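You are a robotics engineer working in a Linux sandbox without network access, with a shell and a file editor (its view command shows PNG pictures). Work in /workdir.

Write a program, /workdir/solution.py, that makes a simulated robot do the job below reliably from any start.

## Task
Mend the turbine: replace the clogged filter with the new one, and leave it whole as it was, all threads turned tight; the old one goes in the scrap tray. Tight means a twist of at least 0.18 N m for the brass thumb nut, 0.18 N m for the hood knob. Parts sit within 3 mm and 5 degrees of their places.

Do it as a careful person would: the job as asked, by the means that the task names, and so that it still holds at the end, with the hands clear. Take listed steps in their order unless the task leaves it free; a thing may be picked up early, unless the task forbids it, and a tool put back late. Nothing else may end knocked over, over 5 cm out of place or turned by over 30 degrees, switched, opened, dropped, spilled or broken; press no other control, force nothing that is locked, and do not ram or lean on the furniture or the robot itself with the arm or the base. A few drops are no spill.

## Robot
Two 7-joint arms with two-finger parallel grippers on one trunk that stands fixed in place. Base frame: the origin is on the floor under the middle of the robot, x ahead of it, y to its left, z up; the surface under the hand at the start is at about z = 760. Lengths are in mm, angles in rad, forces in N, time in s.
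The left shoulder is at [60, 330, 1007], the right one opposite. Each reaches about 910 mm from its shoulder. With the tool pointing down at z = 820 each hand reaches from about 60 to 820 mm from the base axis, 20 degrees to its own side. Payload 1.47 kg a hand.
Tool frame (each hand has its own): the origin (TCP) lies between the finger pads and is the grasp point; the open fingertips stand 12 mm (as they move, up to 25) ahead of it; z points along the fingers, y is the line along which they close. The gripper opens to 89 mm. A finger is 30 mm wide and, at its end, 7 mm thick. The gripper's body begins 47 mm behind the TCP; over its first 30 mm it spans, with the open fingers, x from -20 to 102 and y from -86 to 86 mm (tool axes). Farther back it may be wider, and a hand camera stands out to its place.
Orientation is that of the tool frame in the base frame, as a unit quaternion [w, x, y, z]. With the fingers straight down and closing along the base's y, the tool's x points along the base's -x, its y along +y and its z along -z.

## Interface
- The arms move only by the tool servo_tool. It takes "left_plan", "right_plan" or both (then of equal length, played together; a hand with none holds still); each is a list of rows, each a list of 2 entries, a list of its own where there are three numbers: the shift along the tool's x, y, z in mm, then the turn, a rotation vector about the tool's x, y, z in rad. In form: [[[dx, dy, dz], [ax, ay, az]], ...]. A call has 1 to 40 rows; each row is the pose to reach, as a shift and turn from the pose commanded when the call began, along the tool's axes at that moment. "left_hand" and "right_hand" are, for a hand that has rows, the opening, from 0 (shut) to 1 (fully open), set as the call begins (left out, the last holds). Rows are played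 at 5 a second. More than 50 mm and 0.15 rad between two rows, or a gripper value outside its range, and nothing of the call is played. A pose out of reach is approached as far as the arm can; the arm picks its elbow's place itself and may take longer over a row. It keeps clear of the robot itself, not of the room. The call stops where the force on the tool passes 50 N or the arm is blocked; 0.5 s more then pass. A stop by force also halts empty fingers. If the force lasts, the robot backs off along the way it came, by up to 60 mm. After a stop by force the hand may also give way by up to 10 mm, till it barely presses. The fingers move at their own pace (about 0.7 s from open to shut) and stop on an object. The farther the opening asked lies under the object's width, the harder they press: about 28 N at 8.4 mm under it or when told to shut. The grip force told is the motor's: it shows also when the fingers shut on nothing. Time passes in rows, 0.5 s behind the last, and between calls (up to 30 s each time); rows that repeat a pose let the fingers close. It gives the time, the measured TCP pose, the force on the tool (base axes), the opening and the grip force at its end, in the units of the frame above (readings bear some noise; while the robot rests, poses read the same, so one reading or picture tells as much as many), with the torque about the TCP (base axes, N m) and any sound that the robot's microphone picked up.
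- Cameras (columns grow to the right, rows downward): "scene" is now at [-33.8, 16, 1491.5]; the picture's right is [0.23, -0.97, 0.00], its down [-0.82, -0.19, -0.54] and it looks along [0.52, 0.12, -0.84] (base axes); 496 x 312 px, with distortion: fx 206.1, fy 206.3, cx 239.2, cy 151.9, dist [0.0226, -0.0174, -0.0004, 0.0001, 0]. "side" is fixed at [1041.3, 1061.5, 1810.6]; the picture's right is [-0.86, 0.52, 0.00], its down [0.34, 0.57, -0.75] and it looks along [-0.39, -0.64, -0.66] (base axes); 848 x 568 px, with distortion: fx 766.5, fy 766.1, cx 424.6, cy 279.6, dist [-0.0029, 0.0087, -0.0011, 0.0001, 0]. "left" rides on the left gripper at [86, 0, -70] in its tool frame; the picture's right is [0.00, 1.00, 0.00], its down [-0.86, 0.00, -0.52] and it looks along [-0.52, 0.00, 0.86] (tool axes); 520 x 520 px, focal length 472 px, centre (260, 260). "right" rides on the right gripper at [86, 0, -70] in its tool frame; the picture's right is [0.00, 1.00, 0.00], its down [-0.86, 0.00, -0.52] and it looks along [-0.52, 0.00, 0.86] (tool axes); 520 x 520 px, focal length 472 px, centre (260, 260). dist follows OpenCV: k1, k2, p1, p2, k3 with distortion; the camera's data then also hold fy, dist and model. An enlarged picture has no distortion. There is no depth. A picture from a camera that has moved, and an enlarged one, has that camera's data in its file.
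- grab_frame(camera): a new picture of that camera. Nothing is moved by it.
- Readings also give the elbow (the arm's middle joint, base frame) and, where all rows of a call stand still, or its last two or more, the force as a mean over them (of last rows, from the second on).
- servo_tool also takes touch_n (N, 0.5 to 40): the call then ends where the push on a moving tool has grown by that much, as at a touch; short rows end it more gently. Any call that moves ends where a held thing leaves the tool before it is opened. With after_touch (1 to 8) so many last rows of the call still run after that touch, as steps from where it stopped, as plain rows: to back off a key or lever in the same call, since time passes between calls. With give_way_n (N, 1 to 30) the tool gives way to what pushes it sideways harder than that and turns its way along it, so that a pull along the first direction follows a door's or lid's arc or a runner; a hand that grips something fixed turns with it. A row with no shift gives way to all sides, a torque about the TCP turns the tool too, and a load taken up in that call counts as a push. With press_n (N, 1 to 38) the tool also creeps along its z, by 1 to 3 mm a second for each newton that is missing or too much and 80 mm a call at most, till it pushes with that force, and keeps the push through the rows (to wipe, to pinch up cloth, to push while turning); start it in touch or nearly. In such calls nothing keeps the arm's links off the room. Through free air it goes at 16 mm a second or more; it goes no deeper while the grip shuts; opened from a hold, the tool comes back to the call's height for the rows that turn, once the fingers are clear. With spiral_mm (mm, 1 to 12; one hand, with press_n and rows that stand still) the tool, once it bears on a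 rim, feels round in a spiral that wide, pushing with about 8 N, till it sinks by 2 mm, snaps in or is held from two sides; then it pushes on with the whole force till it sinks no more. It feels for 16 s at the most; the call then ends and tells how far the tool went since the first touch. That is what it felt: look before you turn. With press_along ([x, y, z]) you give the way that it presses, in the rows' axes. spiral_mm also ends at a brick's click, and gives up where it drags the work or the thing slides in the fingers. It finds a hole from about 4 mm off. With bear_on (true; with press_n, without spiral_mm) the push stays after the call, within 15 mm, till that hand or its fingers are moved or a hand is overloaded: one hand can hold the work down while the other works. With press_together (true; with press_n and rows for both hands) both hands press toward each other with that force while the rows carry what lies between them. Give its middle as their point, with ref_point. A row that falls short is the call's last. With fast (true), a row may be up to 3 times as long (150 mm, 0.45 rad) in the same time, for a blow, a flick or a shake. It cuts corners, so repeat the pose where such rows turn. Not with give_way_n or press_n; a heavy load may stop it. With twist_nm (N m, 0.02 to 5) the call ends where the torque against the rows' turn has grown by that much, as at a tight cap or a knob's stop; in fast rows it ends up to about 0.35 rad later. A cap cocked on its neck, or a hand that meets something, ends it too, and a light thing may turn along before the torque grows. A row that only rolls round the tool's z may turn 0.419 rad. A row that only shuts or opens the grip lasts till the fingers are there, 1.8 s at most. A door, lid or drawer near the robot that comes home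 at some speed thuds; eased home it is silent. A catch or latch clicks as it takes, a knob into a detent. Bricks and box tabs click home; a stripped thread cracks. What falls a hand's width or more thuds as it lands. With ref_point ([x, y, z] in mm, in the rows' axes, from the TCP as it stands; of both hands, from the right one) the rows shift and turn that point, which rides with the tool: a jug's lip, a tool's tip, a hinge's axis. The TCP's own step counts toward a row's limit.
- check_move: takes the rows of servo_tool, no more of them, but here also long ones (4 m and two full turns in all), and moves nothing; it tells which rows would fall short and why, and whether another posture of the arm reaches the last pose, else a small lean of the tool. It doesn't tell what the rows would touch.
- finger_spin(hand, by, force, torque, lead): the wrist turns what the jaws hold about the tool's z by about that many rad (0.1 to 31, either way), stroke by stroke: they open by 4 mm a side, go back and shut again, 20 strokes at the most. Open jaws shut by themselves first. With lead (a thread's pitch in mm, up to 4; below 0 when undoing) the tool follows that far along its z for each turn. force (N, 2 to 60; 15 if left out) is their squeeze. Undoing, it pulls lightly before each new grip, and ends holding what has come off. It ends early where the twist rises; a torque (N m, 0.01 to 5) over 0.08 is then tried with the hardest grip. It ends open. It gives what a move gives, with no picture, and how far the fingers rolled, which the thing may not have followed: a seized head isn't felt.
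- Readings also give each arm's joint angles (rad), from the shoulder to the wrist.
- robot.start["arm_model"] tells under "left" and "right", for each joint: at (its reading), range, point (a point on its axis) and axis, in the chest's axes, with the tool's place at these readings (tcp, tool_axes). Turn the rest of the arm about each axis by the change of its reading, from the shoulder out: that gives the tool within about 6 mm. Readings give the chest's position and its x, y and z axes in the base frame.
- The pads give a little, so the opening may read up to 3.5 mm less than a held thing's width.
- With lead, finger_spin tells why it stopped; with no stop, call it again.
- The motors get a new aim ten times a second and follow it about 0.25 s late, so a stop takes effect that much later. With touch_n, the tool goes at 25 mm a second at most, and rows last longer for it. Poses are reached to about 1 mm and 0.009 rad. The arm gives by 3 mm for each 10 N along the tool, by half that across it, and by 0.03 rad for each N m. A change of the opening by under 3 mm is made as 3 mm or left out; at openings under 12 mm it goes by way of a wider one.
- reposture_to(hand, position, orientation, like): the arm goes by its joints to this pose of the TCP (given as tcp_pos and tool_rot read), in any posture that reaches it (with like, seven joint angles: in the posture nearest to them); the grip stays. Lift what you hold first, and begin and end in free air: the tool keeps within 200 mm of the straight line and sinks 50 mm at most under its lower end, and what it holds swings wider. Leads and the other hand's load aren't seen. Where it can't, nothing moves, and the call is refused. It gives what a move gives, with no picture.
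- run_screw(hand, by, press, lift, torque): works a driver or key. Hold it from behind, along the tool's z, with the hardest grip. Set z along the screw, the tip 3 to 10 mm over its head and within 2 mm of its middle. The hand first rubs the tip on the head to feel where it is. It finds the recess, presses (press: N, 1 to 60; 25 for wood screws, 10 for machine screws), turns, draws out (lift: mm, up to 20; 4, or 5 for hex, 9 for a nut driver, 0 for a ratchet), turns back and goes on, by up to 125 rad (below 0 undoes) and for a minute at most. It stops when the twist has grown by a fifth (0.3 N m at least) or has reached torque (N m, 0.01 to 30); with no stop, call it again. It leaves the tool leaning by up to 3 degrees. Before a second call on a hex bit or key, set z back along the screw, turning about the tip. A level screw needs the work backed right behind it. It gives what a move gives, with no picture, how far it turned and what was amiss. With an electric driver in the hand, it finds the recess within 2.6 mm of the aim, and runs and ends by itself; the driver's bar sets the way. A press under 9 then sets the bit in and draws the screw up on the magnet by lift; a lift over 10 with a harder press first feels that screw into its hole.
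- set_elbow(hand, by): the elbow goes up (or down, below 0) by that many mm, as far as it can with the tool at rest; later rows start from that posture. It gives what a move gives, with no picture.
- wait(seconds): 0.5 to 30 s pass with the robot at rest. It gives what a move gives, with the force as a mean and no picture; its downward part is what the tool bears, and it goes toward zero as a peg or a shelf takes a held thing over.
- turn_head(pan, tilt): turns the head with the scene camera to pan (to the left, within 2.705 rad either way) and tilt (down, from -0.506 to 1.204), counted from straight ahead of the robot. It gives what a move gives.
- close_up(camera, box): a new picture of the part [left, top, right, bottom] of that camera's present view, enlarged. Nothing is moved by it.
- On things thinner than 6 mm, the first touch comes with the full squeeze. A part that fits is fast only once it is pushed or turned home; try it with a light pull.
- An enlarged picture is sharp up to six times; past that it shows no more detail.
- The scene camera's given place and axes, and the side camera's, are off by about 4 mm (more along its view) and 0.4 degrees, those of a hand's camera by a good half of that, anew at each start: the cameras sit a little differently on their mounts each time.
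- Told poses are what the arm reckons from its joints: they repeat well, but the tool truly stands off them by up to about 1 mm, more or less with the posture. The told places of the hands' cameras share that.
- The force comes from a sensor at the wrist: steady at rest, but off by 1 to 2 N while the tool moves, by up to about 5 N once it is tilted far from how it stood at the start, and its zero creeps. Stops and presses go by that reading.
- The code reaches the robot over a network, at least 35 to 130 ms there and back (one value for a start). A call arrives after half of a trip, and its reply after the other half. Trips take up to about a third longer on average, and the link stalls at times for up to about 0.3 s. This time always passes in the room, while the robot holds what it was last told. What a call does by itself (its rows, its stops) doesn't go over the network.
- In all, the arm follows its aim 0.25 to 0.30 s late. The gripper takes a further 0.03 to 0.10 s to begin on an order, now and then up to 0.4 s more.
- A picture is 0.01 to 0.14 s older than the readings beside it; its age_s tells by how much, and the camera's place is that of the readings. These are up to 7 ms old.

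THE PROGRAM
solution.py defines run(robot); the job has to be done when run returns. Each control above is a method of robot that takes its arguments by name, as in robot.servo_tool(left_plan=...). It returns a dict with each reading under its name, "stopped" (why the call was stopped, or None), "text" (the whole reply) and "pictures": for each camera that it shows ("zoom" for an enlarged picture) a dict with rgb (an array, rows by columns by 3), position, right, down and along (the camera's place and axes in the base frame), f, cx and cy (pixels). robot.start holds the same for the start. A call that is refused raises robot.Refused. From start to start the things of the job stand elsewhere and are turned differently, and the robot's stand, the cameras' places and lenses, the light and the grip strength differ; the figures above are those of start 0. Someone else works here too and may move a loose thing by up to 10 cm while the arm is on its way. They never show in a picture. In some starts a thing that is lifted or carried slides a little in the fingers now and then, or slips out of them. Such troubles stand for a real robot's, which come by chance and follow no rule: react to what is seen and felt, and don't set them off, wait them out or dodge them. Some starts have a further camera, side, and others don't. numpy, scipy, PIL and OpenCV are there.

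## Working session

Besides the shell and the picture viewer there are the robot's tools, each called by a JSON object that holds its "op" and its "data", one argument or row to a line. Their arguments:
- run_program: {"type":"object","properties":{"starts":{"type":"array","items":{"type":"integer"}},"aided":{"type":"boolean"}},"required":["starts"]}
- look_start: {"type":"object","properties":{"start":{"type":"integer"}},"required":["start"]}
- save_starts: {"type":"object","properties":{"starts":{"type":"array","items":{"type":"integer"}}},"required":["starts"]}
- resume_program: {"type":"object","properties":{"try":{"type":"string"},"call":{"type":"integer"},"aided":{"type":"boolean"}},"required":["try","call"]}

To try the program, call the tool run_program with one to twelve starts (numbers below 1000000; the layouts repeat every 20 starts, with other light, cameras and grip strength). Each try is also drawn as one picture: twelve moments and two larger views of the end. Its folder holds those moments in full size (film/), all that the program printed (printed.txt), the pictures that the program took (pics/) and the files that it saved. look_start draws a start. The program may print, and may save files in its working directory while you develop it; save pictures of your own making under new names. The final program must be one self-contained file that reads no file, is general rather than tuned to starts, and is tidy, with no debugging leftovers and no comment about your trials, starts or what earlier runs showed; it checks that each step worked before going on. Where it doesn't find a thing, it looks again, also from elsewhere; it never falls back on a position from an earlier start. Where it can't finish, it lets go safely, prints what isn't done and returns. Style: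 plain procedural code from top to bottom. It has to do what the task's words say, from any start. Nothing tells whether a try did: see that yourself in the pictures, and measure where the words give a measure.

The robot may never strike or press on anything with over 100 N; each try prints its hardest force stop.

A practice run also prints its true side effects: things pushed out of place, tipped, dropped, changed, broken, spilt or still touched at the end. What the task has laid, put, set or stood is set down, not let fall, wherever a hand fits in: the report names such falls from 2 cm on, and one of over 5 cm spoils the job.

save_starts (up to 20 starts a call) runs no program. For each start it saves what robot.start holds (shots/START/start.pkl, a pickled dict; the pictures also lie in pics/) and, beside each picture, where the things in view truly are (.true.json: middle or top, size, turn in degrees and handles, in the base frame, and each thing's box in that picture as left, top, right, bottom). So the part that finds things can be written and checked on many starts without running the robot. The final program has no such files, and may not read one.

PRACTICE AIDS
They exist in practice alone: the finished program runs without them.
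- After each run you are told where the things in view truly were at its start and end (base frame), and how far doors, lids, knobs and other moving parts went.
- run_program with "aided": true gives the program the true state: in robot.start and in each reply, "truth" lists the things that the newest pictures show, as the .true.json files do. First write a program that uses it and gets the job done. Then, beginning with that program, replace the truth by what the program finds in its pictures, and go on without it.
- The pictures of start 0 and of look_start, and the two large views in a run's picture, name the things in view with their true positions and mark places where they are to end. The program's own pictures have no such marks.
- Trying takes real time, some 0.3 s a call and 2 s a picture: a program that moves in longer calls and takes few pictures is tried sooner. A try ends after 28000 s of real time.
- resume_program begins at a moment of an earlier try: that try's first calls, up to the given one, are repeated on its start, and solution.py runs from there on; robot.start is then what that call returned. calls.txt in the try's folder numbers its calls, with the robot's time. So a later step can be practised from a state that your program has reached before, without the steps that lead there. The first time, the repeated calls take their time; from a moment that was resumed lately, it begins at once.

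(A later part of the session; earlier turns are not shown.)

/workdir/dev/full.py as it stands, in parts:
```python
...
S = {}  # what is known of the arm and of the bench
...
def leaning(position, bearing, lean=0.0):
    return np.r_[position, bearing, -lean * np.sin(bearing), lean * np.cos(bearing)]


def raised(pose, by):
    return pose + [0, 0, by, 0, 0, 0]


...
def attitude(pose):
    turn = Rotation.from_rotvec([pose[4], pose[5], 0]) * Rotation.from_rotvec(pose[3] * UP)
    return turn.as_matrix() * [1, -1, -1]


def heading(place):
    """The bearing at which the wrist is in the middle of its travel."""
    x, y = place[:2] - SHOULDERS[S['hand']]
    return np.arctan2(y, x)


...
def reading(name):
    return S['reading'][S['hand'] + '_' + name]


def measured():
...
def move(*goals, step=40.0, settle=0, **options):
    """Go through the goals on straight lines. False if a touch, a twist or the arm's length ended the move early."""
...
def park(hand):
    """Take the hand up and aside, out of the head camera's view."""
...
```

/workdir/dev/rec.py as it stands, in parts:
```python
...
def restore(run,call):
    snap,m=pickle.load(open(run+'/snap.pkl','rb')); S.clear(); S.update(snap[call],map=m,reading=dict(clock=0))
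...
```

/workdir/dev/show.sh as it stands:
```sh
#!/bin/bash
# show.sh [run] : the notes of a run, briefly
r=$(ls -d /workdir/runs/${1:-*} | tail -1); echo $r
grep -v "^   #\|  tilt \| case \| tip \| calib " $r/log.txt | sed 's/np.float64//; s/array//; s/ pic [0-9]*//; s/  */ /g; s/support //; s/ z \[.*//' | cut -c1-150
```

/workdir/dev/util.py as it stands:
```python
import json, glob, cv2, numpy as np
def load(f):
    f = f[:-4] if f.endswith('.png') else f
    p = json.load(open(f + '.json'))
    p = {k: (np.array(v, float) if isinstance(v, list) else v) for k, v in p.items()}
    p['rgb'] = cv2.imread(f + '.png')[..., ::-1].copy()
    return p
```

View /workdir/v1.png

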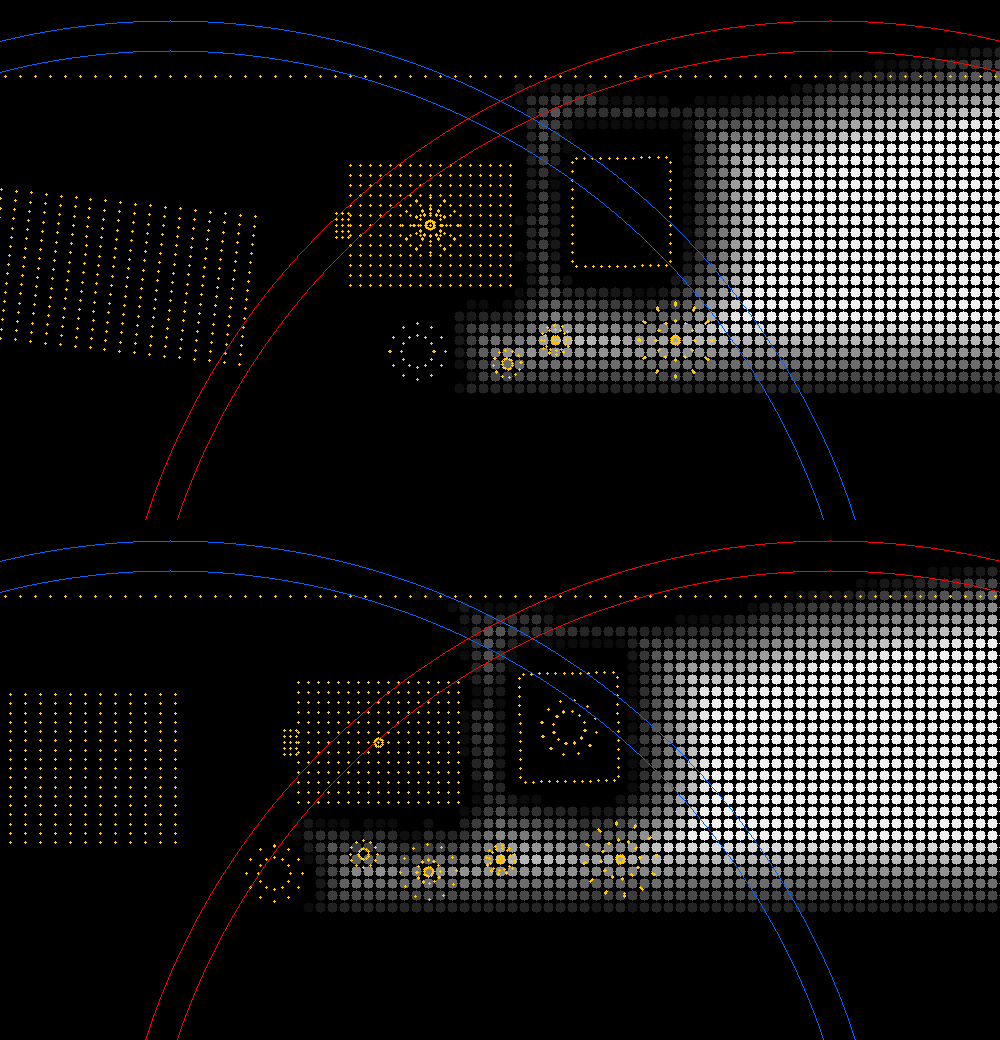

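View /workdir/runs/037_start64/film.png

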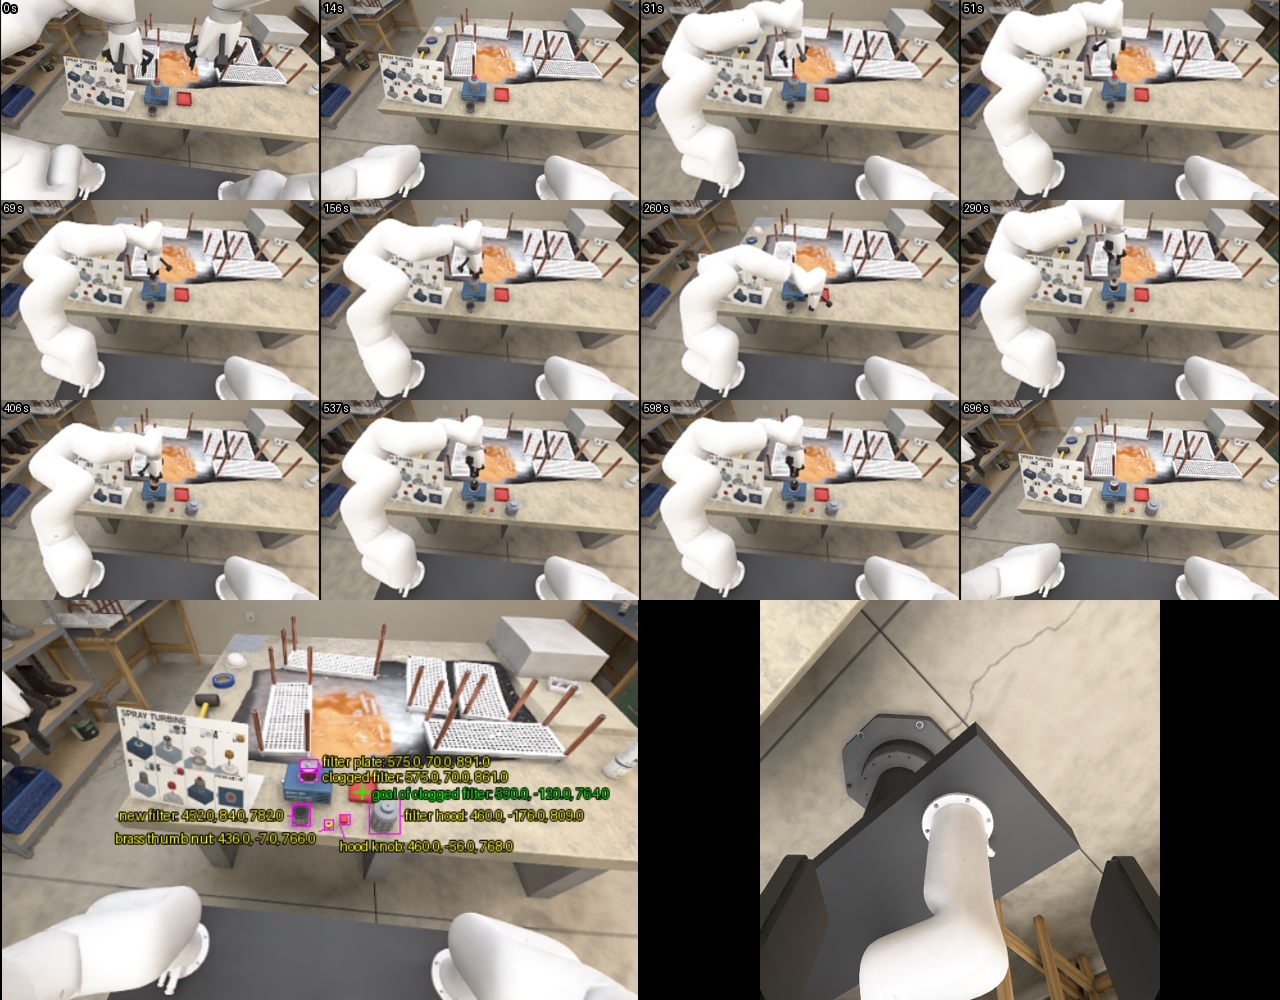

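```bash
cd /workdir; grep -n "" runs/037_start82/log.txt | sed -n '/#165 /,/#239 /p' | grep -v "  tilt " | sed "s/{'hardest press of base, trunk or arm so far': //; s/'stops so far'//" | cut -c1-190 | head -110
```

```text
170:#165 656s near new filter pic 165 [411.26 162.84 782.5    0.     0.  ] support 0.7 TRUE [412.0, 164.0, 782.0] tilt 0 z [760.0, 805.0]
171:#165 656s grip pose new filter [411.26 162.84 818.5   -1.25   0.     0.  ] (array([ 0.,  0., 36.]), np.float64(0.0)) room 11.68
172:   #166 658s servo  [412.3, 162.8, 906.5] j7 2.27 F [-0.2, 0.3, -0.3] Tz 0.0 w 69.6  
173:   #167 659s servo  [411.2, 162.4, 906.4] j7 2.28 F [-0.2, 0.5, -0.3] Tz 0.0 w 69.6  
174:   #168 666s servo {'touch_n': 4.0} [411.1, 163.4, 818.2] j7 2.29 F [-0.1, 0.0, -0.5] Tz 0.0 w 69.6  
175:   #169 667s servo  [411.1, 163.3, 818.3] j7 2.29 F [-0.2, 0.1, -0.6] Tz 0.0 w 0.0  
176:#169 667s SETBACK the fingers did not close on the new filter
177:   #170 668s servo  [411.1, 163.3, 818.3] j7 2.29 F [-0.2, 0.0, -0.5] Tz 0.0 w 69.3  
178:   #171 670s servo {'touch_n': 8.0} [410.9, 163.0, 844.2] j7 2.29 F [-0.2, 0.0, -0.2] Tz 0.0 w 69.3  
179:   #172 671s servo  [411.1, 163.2, 843.5] j7 2.29 F [-0.1, 0.2, -0.2] Tz -0.01 w 88.7  
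180:   #173 676s servo  [523.9, 69.8, 1045.2] j7 0.13 F [-0.3, 0.1, -0.5] Tz -0.01 w 88.7  
181:#174 676s case case pic 174 [524.89  69.19   0.01] support 0.74 TRUE [525.0, 77.0, 851.0] tilt 0 z [760.0, 942.0]
182:   #175 678s servo  [524.9, 69.0, 994.9] j7 0.14 F [-0.1, 0.3, -0.2] Tz 0.0 w 88.7  
183:#176 678s tip tip pic 176 [524.03  68.87 942.  ] support 0.59 
184:   #177 679s servo  [524.7, 69.2, 995.2] j7 0.14 F [-0.1, 0.2, -0.3] Tz 0.0 w 88.7  
185:   #178 682s servo  [442.9, 207.7, 1000.2] j7 0.14 F [-0.1, 0.3, -0.4] Tz 0.0 w 88.7  
187:#179 682s far new filter pic 179 [387.63  67.35 782.5    0.     0.  ] support 0.65 TRUE [389.0, 69.0, 782.0] tilt 0 z [760.0, 805.0]
188:   #180 684s servo  [387.4, 67.5, 867.2] j7 0.55 F [0.0, 0.1, 0.1] Tz -0.01 w 88.7  
190:#181 684s near new filter pic 181 [387.63  67.53 782.5    0.     0.  ] support 0.7 TRUE [389.0, 69.0, 782.0] tilt 0 z [760.0, 805.0]
191:#181 684s grip pose new filter [387.63  67.53 818.5    0.48  -0.     0.  ] (array([ 0.,  0., 36.]), np.float64(0.0)) room 26.53
192:   #182 686s servo  [387.4, 67.6, 867.4] j7 0.55 F [-0.1, 0.2, -0.1] Tz -0.01 w 69.9  
193:   #183 687s servo  [387.4, 67.7, 867.4] j7 0.55 F [-0.1, 0.2, -0.1] Tz 0.0 w 69.9  
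194:   #184 691s servo {'touch_n': 4.0} [387.7, 67.6, 818.2] j7 0.58 F [-0.1, 0.1, -0.3] Tz 0.0 w 69.9  
195:   #185 693s servo  [387.7, 67.6, 818.4] j7 0.58 F [0.1, 0.0, 0.0] Tz 0.0 w 55.7  
196:   #186 694s servo  [387.9, 68.6, 836.5] j7 0.57 F [-0.1, 0.1, -0.8] Tz -0.01 w 55.7  
197:   #187 698s servo  [524.4, 68.8, 1015.5] j7 0.13 F [-0.1, 0.4, -0.7] Tz -0.01 w 55.7  
198:#188 698s check case pic 188 [524.97  69.43  -0.  ] support 0.54 TRUE [525.0, 77.0, 851.0] tilt 0 z [760.0, 942.0]
199:#189 698s held new filter pic 189 [-0.47  0.45  0.32  0.01] support 0.65 TRUE [525.0, 69.0, 980.0] tilt 0 z [957.0, 1003.0]
200:   #190 700s servo  [524.7, 69.2, 1005.4] j7 0.13 F [0.2, 0.0, -0.8] Tz 0.0 w 55.7  
201:   #191 709s servo {'touch_n': 3.0} [523.5, 69.0, 926.0] j7 0.15 F [0.2, 0.2, -1.0] Tz 0.0 w 55.7  
202:   #192 713s servo {'touch_n': 3.0} [524.2, 69.2, 897.1] j7 0.17 F [-0.1, 0.3, -0.1] Tz -0.01 w 55.7 stopped in row 17 (right hand): the force on the tool changed by as much as was asked
203:#192 713s touch new filter True dz -0.72 [ 0.18 -0.25]
204:   #193 714s servo  [524.1, 69.2, 897.0] j7 0.17 F [0.0, 0.2, -0.4] Tz -0.01 w 69.6  
205:   #194 716s servo {'touch_n': 8.0} [524.0, 69.7, 922.6] j7 0.16 F [-0.2, 0.3, -0.3] Tz -0.01 w 69.6  
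206:   #195 717s servo  [524.1, 69.5, 922.0] j7 0.16 F [0.2, 0.2, -0.5] Tz 0.0 w 88.4  
207:   #196 719s servo  [523.8, 68.7, 1044.8] j7 0.13 F [0.1, 0.4, -0.7] Tz -0.01 w 88.4  
208:#197 719s case case pic 197 [524.97  69.43   0.01] support 0.73 TRUE [525.0, 77.0, 851.0] tilt 0 z [760.0, 942.0]
209:   #198 721s servo  [524.5, 69.5, 994.7] j7 0.14 F [0.1, 0.0, -0.4] Tz -0.01 w 88.4  
210:#199 721s tip tip pic 199 [524.01  69.16 942.  ] support 0.52 
211:   #200 722s servo  [524.4, 69.5, 995.2] j7 0.14 F [0.0, 0.0, -0.4] Tz -0.01 w 88.4  
212:#201 722s top new filter pic 201 [524.38  68.98 838.91] support 0.71 TRUE [525.0, 70.0, 861.0] tilt 0 z [839.0, 884.0]
213:   #202 724s servo  [524.4, 69.5, 995.1] j7 0.14 F [0.0, 0.0, -0.3] Tz -0.01 w 88.4  
214:   #203 729s servo  [632.4, -412.5, 1000.4] j7 0.03 F [0.1, -0.1, -0.6] Tz -0.01 w 88.4  
217:#204 729s far plate pic 204 [ 577.51 -405.66  767.      0.      0.  ] support 0.45 TRUE [579.0, -405.0, 767.0] tilt 0 z [760.0, 774.0]
218:   #205 732s servo  [577.6, -405.4, 852.2] j7 0.82 F [0.3, -0.2, -0.5] Tz -0.01 w 88.4  
220:#206 732s near plate pic 206 [ 577.77 -405.27  767.      0.      0.  ] support 0.71 TRUE [579.0, -405.0, 767.0] tilt 0 z [760.0, 774.0]
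221:#206 732s grip pose plate [ 577.77 -405.27  789.     -0.94    0.      0.  ] (array([ 0.,  0., 22.]), np.float64(0.0)) room 25.61
222:   #207 734s servo  [577.6, -405.3, 852.4] j7 0.82 F [0.3, -0.1, -0.5] Tz 0.0 w 37.1  
223:   #208 735s servo  [577.6, -405.3, 852.4] j7 0.82 F [0.2, -0.3, -0.5] Tz -0.01 w 37.1  
224:   #209 740s servo {'touch_n': 4.0} [577.9, -405.5, 788.3] j7 0.82 F [-0.2, 0.2, -0.6] Tz -0.01 w 37.1  
225:   #210 741s servo  [578.2, -404.6, 788.8] j7 0.83 F [-0.1, 0.0, -0.4] Tz -0.01 w 24.1  
226:   #211 742s servo  [578.0, -405.0, 806.5] j7 0.83 F [-0.1, -0.3, -1.2] Tz -0.01 w 24.1  
227:#214 742s INJECTED plate row 31 of 40 [471.9, 6.8, 913.8]
228:#214 751s SETBACK the plate slipped from the fingers
229:   #215 752s servo  [471.9, 6.8, 913.8] j7 0.36 F [0.0, -0.2, -0.6] Tz -0.01 w 48.7  
230:   #216 754s servo {'touch_n': 8.0} [472.0, 6.6, 939.3] j7 0.34 F [-0.1, -0.3, -0.7] Tz -0.01 w 48.7  
231:   #217 755s servo  [472.0, 6.6, 939.2] j7 0.34 F [-0.1, -0.2, -0.6] Tz 0.0 w 88.7  
232:   #218 757s servo  [524.3, 69.4, 1045.5] j7 0.15 F [0.0, -0.1, -0.6] Tz -0.01 w 88.7  
233:#219 757s case case pic 219 [525.32  69.35   0.01] support 0.74 TRUE [525.0, 77.0, 851.0] tilt 0 z [760.0, 942.0]
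234:   #220 759s servo  [524.8, 69.5, 994.9] j7 0.16 F [-0.1, 0.1, -0.8] Tz -0.01 w 88.7  
235:#221 759s tip tip pic 221 [524.14  69.3  942.  ] support 0.55 
236:   #222 760s servo  [524.8, 69.6, 994.9] j7 0.16 F [0.0, 0.1, -0.6] Tz -0.01 w 88.7  
237:   #223 762s servo  [514.7, 41.5, 1074.5] j7 0.13 F [0.2, -0.4, -0.3] Tz -0.01 w 88.7  
240:#224 762s far plate pic 224 [384.19  -9.06 767.     3.14   0.  ] support 0.66 TRUE [385.0, -8.0, 767.0] tilt 180 z [760.0, 774.0]
241:   #225 766s servo  [383.8, -9.5, 852.1] j7 -1.28 F [-0.1, -0.2, -0.5] Tz -0.01 w 88.7  
244:#226 766s near plate pic 226 [383.67  -8.88 767.     3.14   0.  ] support 0.53 TRUE [385.0, -8.0, 767.0] tilt 180 z [760.0, 774.0]
245:#226 766s grip pose plate [377.51  -0.09 790.6    2.18  -0.49  -0.34] (array([ 4.47, -0.  , 25.54]), np.float64(2.5415926535897935)) room 26.58
246:   #227 767s servo  [383.9, -9.4, 852.3] j7 -1.29 F [0.0, -0.2, -0.4] Tz -0.01 w 69.9  
247:   #228 770s servo  [377.7, -0.2, 852.0] j7 -0.65 F [0.0, -0.1, -0.2] Tz 0.01 w 69.9  
248:   #229 774s servo {'touch_n': 4.0} [378.0, -0.3, 790.8] j7 -0.54 F [-0.1, 0.1, -0.3] Tz 0.0 w 69.9  
249:   #230 776s servo  [378.0, -0.3, 790.9] j7 -0.54 F [-0.1, 0.0, -0.4] Tz 0.0 w 55.7  
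250:   #231 777s servo  [377.7, -0.3, 808.4] j7 -0.57 F [-0.4, -0.4, -0.4] Tz 0.05 w 55.7  
251:   #232 784s servo  [558.9, -419.4, 813.2] j7 0.68 F [1.7, -1.5, -1.3] Tz 0.33 w 55.7  
252:   #233 785s servo  [558.1, -420.6, 813.0] j7 0.68 F [1.5, -1.5, -1.2] Tz 0.3 w 55.7  
253:   #234 787s servo {'touch_n': 3.0} [560.0, -422.9, 806.6] j7 0.65 F [1.6, -2.2, -2.8] Tz 0.36 w 55.7 stopped in row 9 (right hand): the arm was blocked (hand on something outside); the 
254:#234 787s set down plate [ 577.44 -404.17  760.  ] dz 11.59 tilt 1.24
255:   #235 788s servo  [560.4, -423.3, 806.8] j7 0.65 F [1.5, -1.2, -0.7] Tz 0.27 w 69.3  {'the right wrist leant on something, up to 31 N': '', 'hardest press of base, trunk or arm so far'
256:   #236 790s servo {'touch_n': 8.0} [560.1, -423.4, 830.0] j7 0.68 F [1.4, -1.2, -1.3] Tz 0.26 w 69.3  {'the right wrist leant on something, up to 6 N': '', 'hardest press of base, trunk
257:   #237 791s servo  [560.1, -423.3, 830.0] j7 0.68 F [1.5, -1.2, -1.2] Tz 0.27 w 88.7  '56 N', : 1}
258:   #238 794s servo  [620.7, -415.2, 982.5] j7 2.91 F [0.4, -0.4, -1.0] Tz 0.02 w 88.7  '56 N', : 1}
259:#238 794s SETBACK the arm fell short
260:   #239 795s servo  [620.7, -416.4, 981.7] j7 2.91 F [0.6, -0.3, -0.6] Tz 0.02 w 88.7  '56 N', : 1}
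```

```bash
cd /workdir; grep "#23[245] " runs/037_start82/log.txt | cut -c100-500; python3 - <<'E'
import sys; sys.path.insert(0,'/workdir/dev')
from rec import *
for c in (231,232,233,234,237,238):
    restore('/workdir/runs/037_start82',c); p=S['pose']; print(c,p,attitude(p)[:,2],'wrist',p[:3]-247*attitude(p)[:,2], heading(p))
print(S['loose'],S['edge'])
E
ls runs/037_start82 runs/037_start82/film; sed -n '232,240p' runs/037_start82/calls.txt
```

```text
.7 stopped in row 9 (right hand): the arm was blocked (hand on something outside); the commanded pose is now the measured o {'the right wrist leant on something, up to 57 N': '', 'hardest press of base, trunk or arm so far': '56 N', 'stops so far': 1}

wrist leant on something, up to 31 N': '', 'hardest press of base, trunk or arm so far': '56 N', 'stops so far': 1}
231 [377.65  -0.22 808.5    2.18  -0.49  -0.34] [ 0.32 -0.46 -0.83] wrist [ 297.83  113.81 1012.54] 0.8041213887076532
232 [ 558.33 -420.13  813.1     0.7     0.84   -0.99] [ 0.74  0.62 -0.27] wrist [ 376.77 -573.98  879.23] -0.178935503152586
233 [ 557.93 -420.73  813.05    0.7     0.84   -0.99] [ 0.73  0.62 -0.27] wrist [ 376.43 -574.64  879.2 ] -0.1802426928563017
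234 [ 560.   -422.9   806.6     0.71    0.83   -1.  ] [ 0.74  0.62 -0.27] wrist [ 377.23 -575.46  872.39] -0.183705181473349
237 [ 560.   -422.9   831.6     0.71    0.83   -1.  ] [ 0.74  0.62 -0.27] wrist [ 377.23 -575.46  897.39] -0.183705181473349
238 [ 620.7  -415.2   982.5     0.01    0.16   -0.18] [ 0.18  0.16 -0.97] wrist [ 576.27 -453.67 1222.41] -0.15079934056006122
{'knob': array([ 445.73, -259.87,  768.55,    0.  ,   -0.81]), 'hood': array([ 565.84, -272.03,  809.25,    0.  ,   -1.11]), 'nut': array([ 481.61, -344.03,  767.61,    0.  ,   -2.77]), 'old filter': array([ 539.  , -120.38,  786.25,    0.  ,   -1.53]), 'plate': array([ 579.77, -406.31,  804.11,    1.24,    0.7 ])} 361.0
runs/037_start82:
calls.txt
film
film.png
log.txt
pics
printed.txt
records.pkl
snap.pkl
solution.py

runs/037_start82/film:
00_0s.png
01_14s.png
02_39s.png
03_59s.png
04_82s.png
05_245s.png
06_273s.png
07_328s.png
08_515s.png
09_609s.png
10_713s.png
11_815s.png
232 783.9 s servo_tool
233 784.6 s servo_tool
234 787.0 s servo_tool
235 788.0 s servo_tool
236 789.8 s servo_tool
237 791.0 s servo_tool
238 793.9 s servo_tool
239 794.7 s servo_tool
240 795.8 s servo_tool
```

View /workdir/runs/037_start82/film.png

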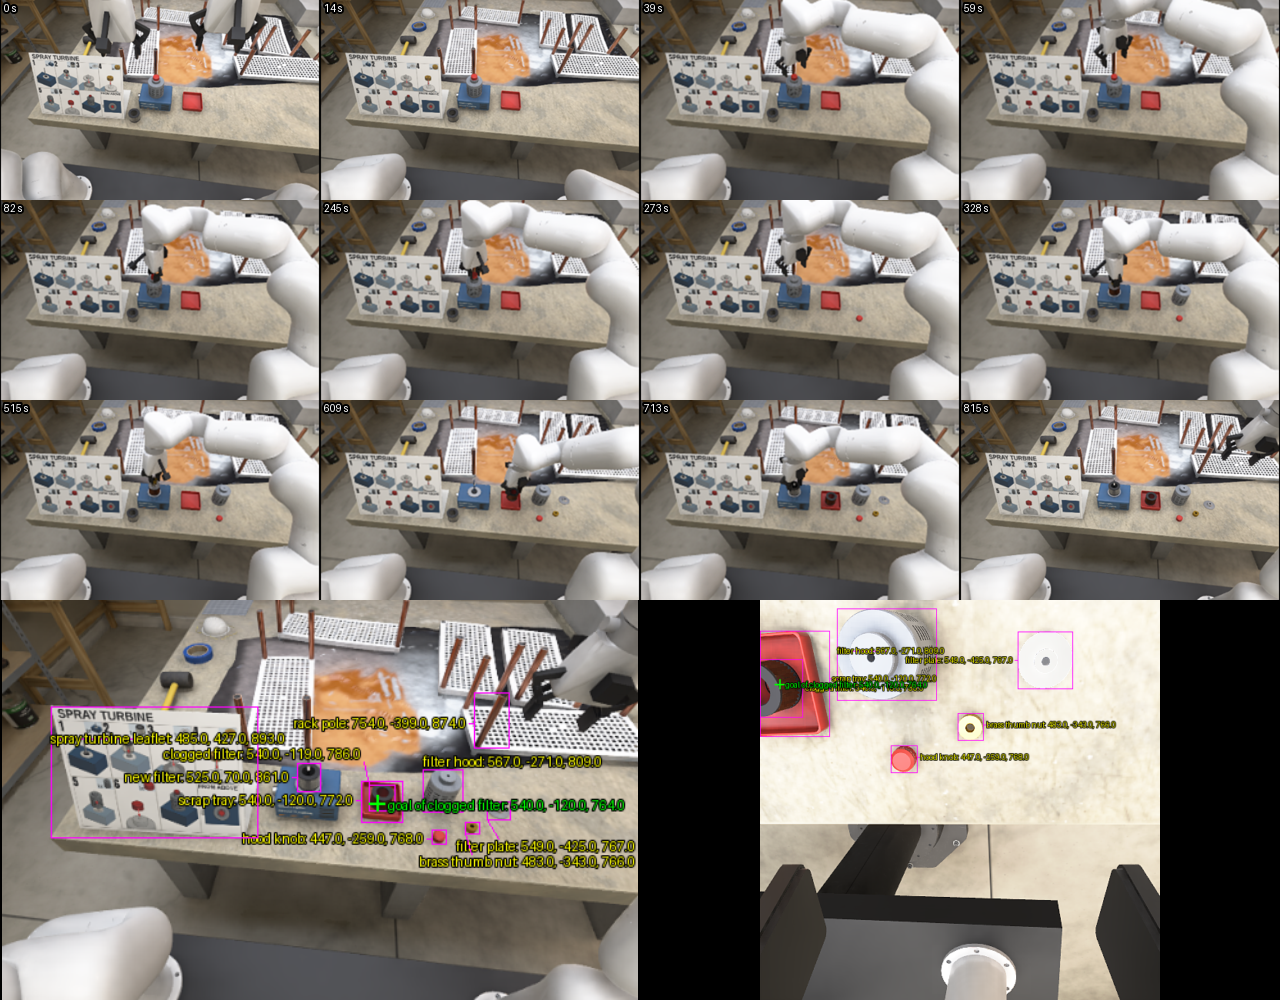

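```bash
cd /workdir; for r in runs/013* runs/014* runs/02[345]* runs/036* runs/037*; do if grep -q "slipped" $r/printed.txt; then n=$(grep -c slipped $r/printed.txt); i=$(grep -c INJECTED $r/log.txt 2>/dev/null); if [ "$n" != "$i" ]; then echo "== $r $n $i"; grep -B2 "SETBACK.*slipped" $r/log.txt | grep -v "^--" | cut -c1-110 | head -8; fi; fi; done 2>&1 | head -90
```

```text
== runs/023_start41 1 0
   #87 511s servo {'touch_n': 8.0} [524.6, 69.5, 980.3] j7 -2.78 F [0.2, -0.2, -0.6] Tz -0.01 w 27.8  
   #88 519s servo  [430.8, -34.8, 856.6] j7 1.58 F [0.4, -0.1, 0.3] Tz 0.0 w 0.0 stopped in row 37 (right hand
#88 519s SETBACK the nut slipped from the fingers
== runs/023_start43 1 0
   #112 562s servo  [488.4, -521.4, 797.7] j7 -0.05 F [-0.4, -0.1, -0.4] Tz 0.02 w 22.7  
   #113 562s servo {'touch_n': 3.0} [489.1, -521.0, 800.2] j7 -0.05 F [-0.3, 0.0, -0.7] Tz 0.02 w 0.0 stopped 
#113 562s SETBACK the plate slipped from the fingers
== runs/023_start53 1 0
   #193 682s servo  [358.5, 182.2, 786.4] j7 -1.02 F [0.2, 0.4, 0.3] Tz 0.0 w 28.1  
   #194 684s servo  [358.9, 181.9, 816.6] j7 -1.04 F [0.5, 0.3, -0.3] Tz 0.0 w 0.0 stopped in row 4 (right han
#194 684s SETBACK the nut slipped from the fingers
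== runs/024_start43 1 0
   #241 957s servo  [616.0, -433.0, 900.1] j7 0.59 F [-0.7, -0.6, -1.3] Tz 0.01 w 39.2  
   #242 959s servo  [600.8, -297.7, 975.8] j7 0.39 F [-0.8, -0.9, -0.1] Tz 0.02 w 0.0 stopped in row 7 (right 
#242 959s SETBACK the hood slipped from the fingers
== runs/036_start61 3 2
   #114 557s servo {'touch_n': 10.0} [524.1, 70.7, 983.1] j7 0.14 F [0.1, -0.6, -0.7] Tz 0.0 w 24.1  
   #115 561s servo  [412.0, -103.7, 807.2] j7 0.60 F [0.0, -0.3, -0.3] Tz 0.02 w 0.0 stopped in row 16 (right 
#115 561s SETBACK the plate slipped from the fingers
   #145 622s servo {'touch_n': 10.0} [523.9, 70.4, 1012.4] j7 0.14 F [-0.2, -0.5, -0.6] Tz 0.0 w 55.6  
#148 622s INJECTED old filter row 8 of 17 [537.3, -36.9, 908.6]
#148 626s SETBACK the old filter slipped from the fingers
   #250 836s servo  [484.8, -342.2, 804.3] j7 2.10 F [-0.3, -0.6, -0.6] Tz 0.01 w 26.2  
#253 836s INJECTED nut row 16 of 40 [411.3, -158.0, 804.1]
== runs/036_start63 4 2
   #112 547s servo {'touch_n': 10.0} [574.1, -79.3, 982.8] j7 0.09 F [-0.5, -0.3, -0.1] Tz 0.01 w 23.6  
#115 547s INJECTED plate row 12 of 40 [462.9, -234.6, 818.0]
#115 552s SETBACK the plate slipped from the fingers
   #270 1000s servo  [618.0, -430.8, 887.7] j7 0.74 F [-0.7, -0.7, -0.4] Tz 0.06 w 39.1  
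   #271 1002s servo  [501.6, -355.8, 902.8] j7 0.53 F [-0.2, -0.5, 0.4] Tz 0.05 w 0.0 stopped in row 8 (right 
#271 1002s SETBACK the hood slipped from the fingers
   #288 1028s servo  [556.5, -406.4, 887.9] j7 -0.03 F [-0.8, -0.4, -0.4] Tz 0.05 w 39.9  
   #289 1030s servo  [502.4, -355.5, 909.0] j7 0.01 F [-0.5, -0.7, 0.6] Tz 0.05 w 0.0 stopped in row 5 (right 
== runs/036_start67 3 2
   #51 251s servo {'touch_n': 10.0} [524.5, -80.3, 981.1] j7 -2.75 F [0.0, 0.8, -0.5] Tz 0.0 w 28.9  
#54 251s INJECTED knob row 29 of 33 [444.2, -401.6, 804.8]
#54 259s SETBACK the knob slipped from the fingers
   #108 526s servo {'touch_n': 10.0} [526.0, -80.2, 981.4] j7 -2.79 F [-0.1, 0.4, -1.0] Tz 0.01 w 26.4  
#111 526s INJECTED nut row 1 of 36 [507.7, -109.3, 981.4]
#111 529s SETBACK the nut slipped from the fingers
   #159 610s servo {'touch_n': 10.0} [523.6, -80.9, 982.3] j7 0.01 F [-0.3, 1.0, -1.0] Tz 0.0 w 23.6  
   #160 618s servo  [536.9, -580.7, 804.7] j7 1.99 F [-0.7, 0.7, -0.3] Tz 0.0 w 0.0 stopped in row 37 (right h
== runs/037_start64 1 0
   #170 656s servo  [574.4, 69.9, 912.7] j7 0.05 F [0.1, 0.1, -0.7] Tz 0.0 w 23.6  
   #171 658s servo {'touch_n': 10.0} [574.1, 70.4, 926.3] j7 0.05 F [-0.1, -0.2, -1.7] Tz 0.0 w 7.8 stopped in
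#171 658s SETBACK the plate slipped from the fingers
```

```bash
cd /workdir; python3 dev/rec.py 400 4 037_start80:156,174 037_start93:169 037_start97:147 037_start89:222 037_start96:185 037_start86:613 037_start92:259; grep "far \|scan \|near " runs/037_start89/log.txt | tail -12 | cut -c1-150;  grep "far \|scan \|near " runs/037_start97/log.txt | grep " nut "| head -12 | cut -c1-150; grep -A12 "SETBACK the nut slipped" runs/037_start92/log.txt | cut -c1-150
```

```text
#195 794s near old filter pic 195 [538.73  37.15 857.5    0.     0.  ] support 0.23 TRUE [541.0, -97.0, 795.0] tilt 39 z [757.0, 833.0]
#198 800s far old filter pic 198 [505.5   28.42 857.5    0.     0.  ] support 0.43 TRUE [541.0, -97.0, 795.0] tilt 39 z [757.0, 833.0]
#200 812s near old filter pic 200 [515.92  12.59 862.85   1.57   1.57] support 0.21 TRUE [541.0, -97.0, 795.0] tilt 39 z [757.0, 833.0]
#203 817s far old filter pic 203 [ 535.91 -190.32  791.85    1.57   -1.59] support 0.38 TRUE [541.0, -97.0, 795.0] tilt 39 z [757.0, 833.0]
#205 827s near old filter pic 205 [ 526.2  -189.97  791.85    1.57    3.12] support 0.32 TRUE [541.0, -97.0, 795.0] tilt 39 z [757.0, 833.0]
#207 832s near old filter pic 207 [ 526.81 -183.84  791.85    1.57   -1.57] support 0.29 TRUE [541.0, -97.0, 795.0] tilt 39 z [757.0, 833.0]
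#209 838s near old filter pic 209 [ 510.8  -169.67  791.85    1.57    3.14] support 0.2 TRUE [541.0, -97.0, 795.0] tilt 39 z [757.0, 833.0]
#212 841s far old filter pic 212 [ 513.98 -147.32  791.85    1.57    1.5 ] support 0.32 TRUE [541.0, -97.0, 795.0] tilt 39 z [757.0, 833.0]
#214 852s near old filter pic 214 [ 526.5  -149.07  791.85    1.57    1.5 ] support 0.27 TRUE [541.0, -97.0, 795.0] tilt 39 z [757.0, 833.0]
#216 854s near old filter pic 216 [ 540.85 -153.1   791.85    1.57    1.59] support 0.18 TRUE [541.0, -97.0, 795.0] tilt 39 z [757.0, 833.0]
#219 861s far old filter pic 219 [616.16 320.84 787.85   1.57   1.54] support 0.29 TRUE [541.0, -97.0, 795.0] tilt 39 z [757.0, 833.0]
#222 870s far old filter pic 222 [610.76 194.99 787.85   1.57  -1.82] support 0.33 TRUE [541.0, -97.0, 795.0] tilt 39 z [757.0, 833.0]
#231 778s far nut pic 231 [ 471.66 -456.59  766.4     0.      0.  ] support 0.79 TRUE [473.0, -455.0, 766.0] tilt 0 z [760.0, 773.0]
#233 780s near nut pic 233 [ 471.72 -456.16  766.4     0.      0.  ] support 0.75 TRUE [473.0, -455.0, 766.0] tilt 0 z [760.0, 773.0]
#251 807s far nut pic 251 [367.68 -65.46 773.6    1.57   0.5 ] support 0.22 TRUE [356.0, -66.0, 773.0] tilt 90 z [756.0, 791.0]
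#253 810s near nut pic 253 [367.76 -59.21 773.6    1.57  -1.07] support 0.29 TRUE [356.0, -66.0, 773.0] tilt 90 z [756.0, 791.0]
#255 812s near nut pic 255 [369.21 -55.69 773.6    1.57  -0.86] support 0.32 TRUE [356.0, -66.0, 773.0] tilt 90 z [756.0, 791.0]
#257 817s near nut pic 257 [371.04 -64.14 773.6    1.57   0.38] support 0.16 TRUE [356.0, -66.0, 773.0] tilt 90 z [756.0, 791.0]
#260 824s far nut pic 260 [367.68 -65.12 773.6    1.57  -2.67] support 0.22 TRUE [356.0, -66.0, 773.0] tilt 90 z [756.0, 791.0]
#262 826s near nut pic 262 [367.72 -59.34 773.6    1.57   2.04] support 0.26 TRUE [356.0, -66.0, 773.0] tilt 90 z [756.0, 791.0]
#265 832s far nut pic 265 [368.02 -66.82 773.6    1.57  -2.35] support 0.26 TRUE [356.0, -66.0, 773.0] tilt 90 z [756.0, 791.0]
#267 837s near nut pic 267 [369.68 -56.24 773.6    1.57   5.36] support 0.32 TRUE [356.0, -66.0, 773.0] tilt 90 z [756.0, 791.0]
#269 839s near nut pic 269 [369.81 -55.73 773.6    1.57   5.37] support 0.32 TRUE [356.0, -66.0, 773.0] tilt 90 z [756.0, 791.0]
#271 844s near nut pic 271 [367.68 -72.34 773.6    1.57  -2.4 ] support 0.18 TRUE [356.0, -66.0, 773.0] tilt 90 z [756.0, 791.0]
#104 542s SETBACK the nut slipped from the fingers
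   #105 543s servo  [461.8, -16.9, 948.2] j7 -1.11 F [0.4, 0.7, -0.2] Tz 0.0 w 52.8  
   #106 545s servo {'touch_n': 8.0} [461.5, -16.6, 973.2] j7 -1.12 F [0.3, 0.7, 0.1] Tz 0.0 w 53.2  
   #107 546s servo  [461.5, -16.6, 973.2] j7 -1.12 F [0.2, 0.3, 0.1] Tz 0.0 w 88.8  
   #108 550s servo  [504.5, 17.1, 999.8] j7 0.08 F [0.5, 0.4, -0.1] Tz 0.01 w 88.8  
#109 550s       tilt 0.0 [470.98 -12.74   0.  ] 0.73
#109 550s far nut pic 109 [470.98 -12.74 841.4    0.     0.  ] support 0.73 TRUE [470.0, -14.0, 841.0] tilt 0 z [835.0, 848.0]
   #110 552s servo  [471.1, -12.8, 900.1] j7 0.66 F [0.3, 0.4, -0.3] Tz 0.0 w 88.8  
#111 552s       tilt 0.0 [470.52 -13.07   0.  ] 0.78
#111 552s near nut pic 111 [470.52 -13.07 841.4    0.     0.  ] support 0.78 TRUE [470.0, -14.0, 841.0] tilt 0 z [835.0, 848.0]
   #112 553s servo  [471.0, -12.7, 900.3] j7 0.66 F [0.3, 0.6, 0.2] Tz 0.01 w 88.8  
   #113 555s servo  [514.0, 19.9, 1074.7] j7 0.08 F [0.2, 0.6, 0.0] Tz 0.0 w 88.8  
#114 555s       tilt 0.0 [471.5  -12.58   0.  ] 0.77
```

View /workdir/v1.png

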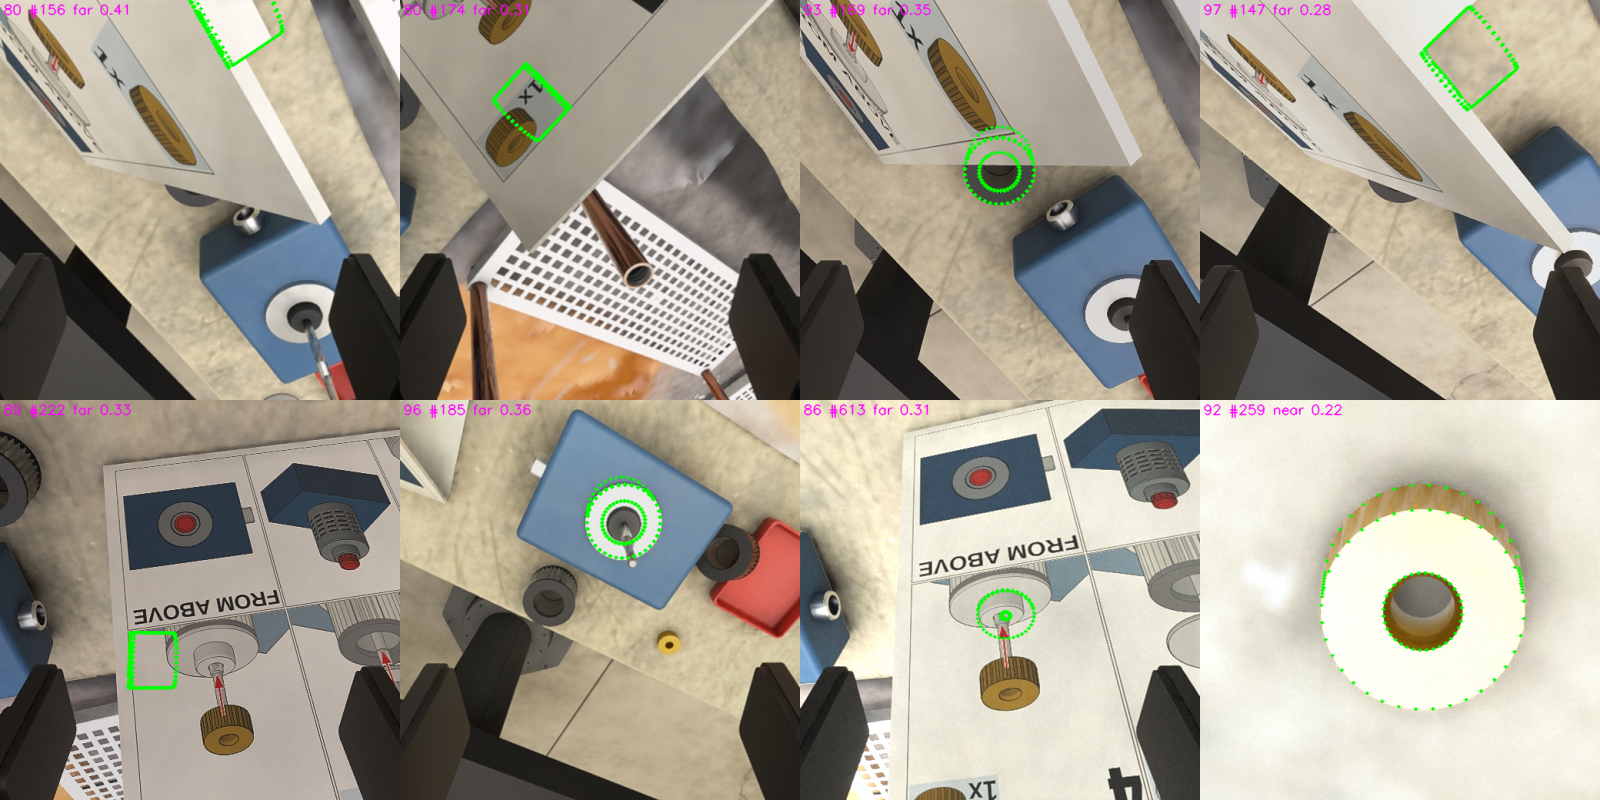

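```bash
cd /workdir; dev/show.sh 037_start92 | tail -22; grep -n "#25[0-9] \|#26[01] " runs/037_start92/log.txt | cut -c1-140 | grep -v "  tilt"
```

```text
#228 774s near nut [ 592.14 -390.85 766.4 0. 0. ] 0.22 TRUE [591.0, -393.0, 766.0] tilt 0
#231 778s far nut [ 592.48 -390.43 766.4 0. 0. ] 0.79 TRUE [591.0, -393.0, 766.0] tilt 0
#233 781s near nut [ 591.93 -391.03 766.4 0. 0. ] 0.22 TRUE [591.0, -393.0, 766.0] tilt 0
#236 789s far nut [ 591.51 -390.18 766.4 0. 0. ] 0.44 TRUE [591.0, -393.0, 766.0] tilt 0
#238 796s near nut [ 591.75 -391.1 766.4 0. 0. ] 0.21 TRUE [591.0, -393.0, 766.0] tilt 0
#241 800s far nut [ 591.26 -390.67 766.4 0. 0. ] 0.31 TRUE [591.0, -393.0, 766.0] tilt 0
#243 804s near nut [ 591.9 -391.07 766.4 0. 0. ] 0.22 TRUE [591.0, -393.0, 766.0] tilt 0
#245 808s scan nut [ 660.85 -117.04 773.6 1.57 1.4 ] 0.19 TRUE [591.0, -393.0, 766.0] tilt 0
#246 808s scan nut [ 660.17 -119.38 773.6 1.57 1.4 ] 0.18 TRUE [591.0, -393.0, 766.0] tilt 0
#247 808s scan nut [662.55 378.39 766.4 0. 0. ] 0.31 TRUE [591.0, -393.0, 766.0] tilt 0
#248 808s scan nut [ 594.06 -393.58 766.4 0. 0. ] 0.36 TRUE [591.0, -393.0, 766.0] tilt 0
#249 808s scan nut [ 363.35 -851.66 766.4 0. 0. ] 0.0 TRUE [591.0, -393.0, 766.0] tilt 0
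#252 816s far nut [ 592.36 -391.39 766.4 0. 0. ] 0.79 TRUE [591.0, -393.0, 766.0] tilt 0
#254 819s near nut [ 591.69 -391.76 766.4 0. 0. ] 0.22 TRUE [591.0, -393.0, 766.0] tilt 0
#257 826s far nut [ 591.88 -390.42 766.4 0. 0. ] 0.78 TRUE [591.0, -393.0, 766.0] tilt 0
#259 831s near nut [ 591.51 -391.57 766.4 0. 0. ] 0.22 TRUE [591.0, -393.0, 766.0] tilt 0
#261 837s SETBACK the arm fell short
#265 841s SETBACK the arm fell short
#269 845s SETBACK the arm fell short
#273 848s SETBACK the arm fell short
#277 852s SETBACK the arm fell short
#281 856s SETBACK the arm fell short
289:   #250 811s servo  [269.3, -520.0, 1198.1] j7 -0.28 F [0.4, 0.4, 0.1] Tz 0.0 w 88.4  
290:   #251 816s servo  [649.7, -400.6, 1007.6] j7 0.29 F [0.5, 0.3, 0.3] Tz 0.0 w 88.4  
292:#252 816s far nut pic 252 [ 592.36 -391.39  766.4     0.      0.  ] support 0.79 TRUE [591.0, -393.0, 766.0] tilt 0 z [760.0, 773.0]
293:   #253 819s servo  [592.0, -391.5, 976.7] j7 1.18 F [0.8, 0.2, 0.3] Tz 0.0 w 88.4  
296:#254 819s near nut pic 254 [ 591.69 -391.76  766.4     0.      0.  ] support 0.22 TRUE [591.0, -393.0, 766.0] tilt 0 z [760.0, 773.0]
297:   #255 820s servo  [592.1, -391.4, 976.9] j7 1.18 F [0.5, 0.3, 0.3] Tz 0.0 w 88.4  
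298:   #256 826s servo  [605.0, -339.8, 1003.5] j7 -1.02 F [0.4, 0.3, 0.2] Tz 0.0 w 88.4  
300:#257 826s far nut pic 257 [ 591.88 -390.42  766.4     0.      0.  ] support 0.78 TRUE [591.0, -393.0, 766.0] tilt 0 z [760.0, 773.0]
301:   #258 831s servo  [591.6, -391.2, 977.9] j7 1.17 F [0.4, 0.5, 0.4] Tz 0.0 w 88.4  
304:#259 831s near nut pic 259 [ 591.51 -391.57  766.4     0.      0.  ] support 0.22 TRUE [591.0, -393.0, 766.0] tilt 0 z [760.0, 773.0]
305:   #260 833s servo  [591.6, -391.2, 977.9] j7 1.17 F [0.8, 0.3, 0.2] Tz -0.01 w 88.4  
306:   #261 837s servo  [544.7, 11.4, 1135.1] j7 0.48 F [0.7, 0.1, -0.1] Tz 0.0 w 88.4  
307:#261 837s SETBACK the arm fell short
```

```bash
cd /workdir; cat dev/resume.py; python3 - <<'E'
import pickle
s=pickle.load(open('/workdir/shots/0/start.pkl','rb'))
for h in ('left','right'):
    m=s['arm_model'][h]; print(h,[ (j['range']) for j in m['joints']] if 'joints' in m else m)
E
cat > /tmp/q.py <<'E'
    J=lambda t: print(t, reading('joint angles'), measured(), S['reading']['stopped'])
    J('start')
    p=S['pose'].copy()
    move(raised(p,60)); J('up')
    goal=leaning([560,-420,980],heading(p))
    for q in np.linspace(S['pose'],goal,7)[1:]:
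        move(q); J('way')
    park('right'); J('park')
    aside=S['pose'].copy()
    q=np.roll(Rotation.from_matrix(attitude(leaning(aside[:3],heading(aside)))).as_quat(),1)
    S['reading']=S['robot'].reposture_to(hand='right',position=aside[:3].tolist(),orientation=q.tolist(),like=[0,-0.3,0,1.6,0,1.8,0]); J('repost')
    print(S['reading']['text'][:600])
E
python3 dev/resume.py 037_start82 237 /tmp/q.py
```

```text
"""resume.py run call [extra.py]: solution.py that restores the state of that call and goes on"""
import sys,pickle,base64,zlib,glob
run=glob.glob('/workdir/runs/'+sys.argv[1])[0]; call=int(sys.argv[2])
snap,m=pickle.load(open(run+'/snap.pkl','rb')); s=dict(snap[call],map=m)
body=open(sys.argv[3]).read() if len(sys.argv)>3 else 'def probe():\n    work(STEPS[S["step"]:])\n'
open('/workdir/solution.py','w').write(open('/workdir/dev/full.py').read()+'\n\n'+body+'''

def run(robot):
    import base64, zlib
    S.update(pickle.loads(zlib.decompress(base64.b64decode(%r))))
    S.update(robot=Spy(robot), reading=robot.start)
    if S['hand'] + '_width' not in robot.start: S['reading'] = S['robot'].wait(seconds=0.5)
    S['head view'] = S['robot'].grab_frame(camera='scene')['pictures']['scene']
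    try: probe()
    finally: dump()
'''%base64.b64encode(zlib.compress(pickle.dumps(s))).decode())
print({k:s[k] for k in('step','held','stack')})
left {'at': [1.42017, -0.70058, -0.78575, 1.82998, -0.48782, 1.81985, -2.50385], 'range': [[-3.05433, 3.05433], [-2.02458, 2.05949], [-3.05433, 3.05433], [-0.05236, 3.15905], [-3.05433, 3.05433], [-1.65806, 3.10669], [-3.05433, 3.05433]], 'point': [[60.0, 330.0, 0.0], [60.0, 330.0, 0.0], [31.7, 516.7, 224.0], [72.6, 494.3, 247.9], [347.8, 335.8, 398.0], [347.8, 335.8, 398.0], [408.5, 290.5, 300.8]], 'axis': [[0.0, 0.0, -1.0], [0.9887, 0.1501, 0.0], [0.0967, -0.6373, -0.7645], [0.6177, 0.6408, -0.456], [-0.7792, 0.5772, -0.2444], [0.5956, 0.8033, -0.0018], [0.0027, 0.0002, 1.0]], 'slides': [False, False, False, False, False, False, False], 'tcp': [408.1, 290.5, 151.0], 'tool_axes': [[-1.0, 0.0003, 0.0027], [0.0003, 1.0, -0.0002], [-0.0027, -0.0002, -1.0]]}
right {'at': [0.59132, -0.1405, 0.05428, 1.51983, 0.01134, 1.76156, -2.49425], 'range': [[-3.05433, 3.05433], [-2.02458, 2.05949], [-3.05433, 3.05433], [-0.05236, 3.15905], [-3.05433, 3.05433], [-1.65806, 3.10669], [-3.05433, 3.05433]], 'point': [[60.0, -330.0, 0.0], [60.0, -330.0, 0.0], [26.0, -352.9, 290.1], [67.5, -321.6, 297.5], [323.7, -127.4, 438.6], [323.7, -127.4, 438.6], [384.2, -81.2, 341.7]], 'axis': [[0.0, 0.0, 1.0], [-0.5575, 0.8302, 0.0], [-0.1162, -0.078, 0.9902], [-0.6013, 0.799, -0.0076], [0.7836, 0.5915, 0.1901], [-0.603, 0.7977, 0.0035], [-0.0017, 0.0031, -1.0]], 'slides': [False, False, False, False, False, False, False], 'tcp': [383.9, -80.8, 191.9], 'tool_axes': [[-1.0, 0.0, 0.0017], [0.0, 1.0, 0.0031], [-0.0017, 0.0031, -1.0]]}
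{'step': 7, 'held': None, 'stack': ['new filter']}
```

```bash
cd /workdir; sed -i '1i def probe():' /tmp/q.py; python3 dev/resume.py 037_start82 237 /tmp/q.py
```

```text
{'step': 7, 'held': None, 'stack': ['new filter']}
```

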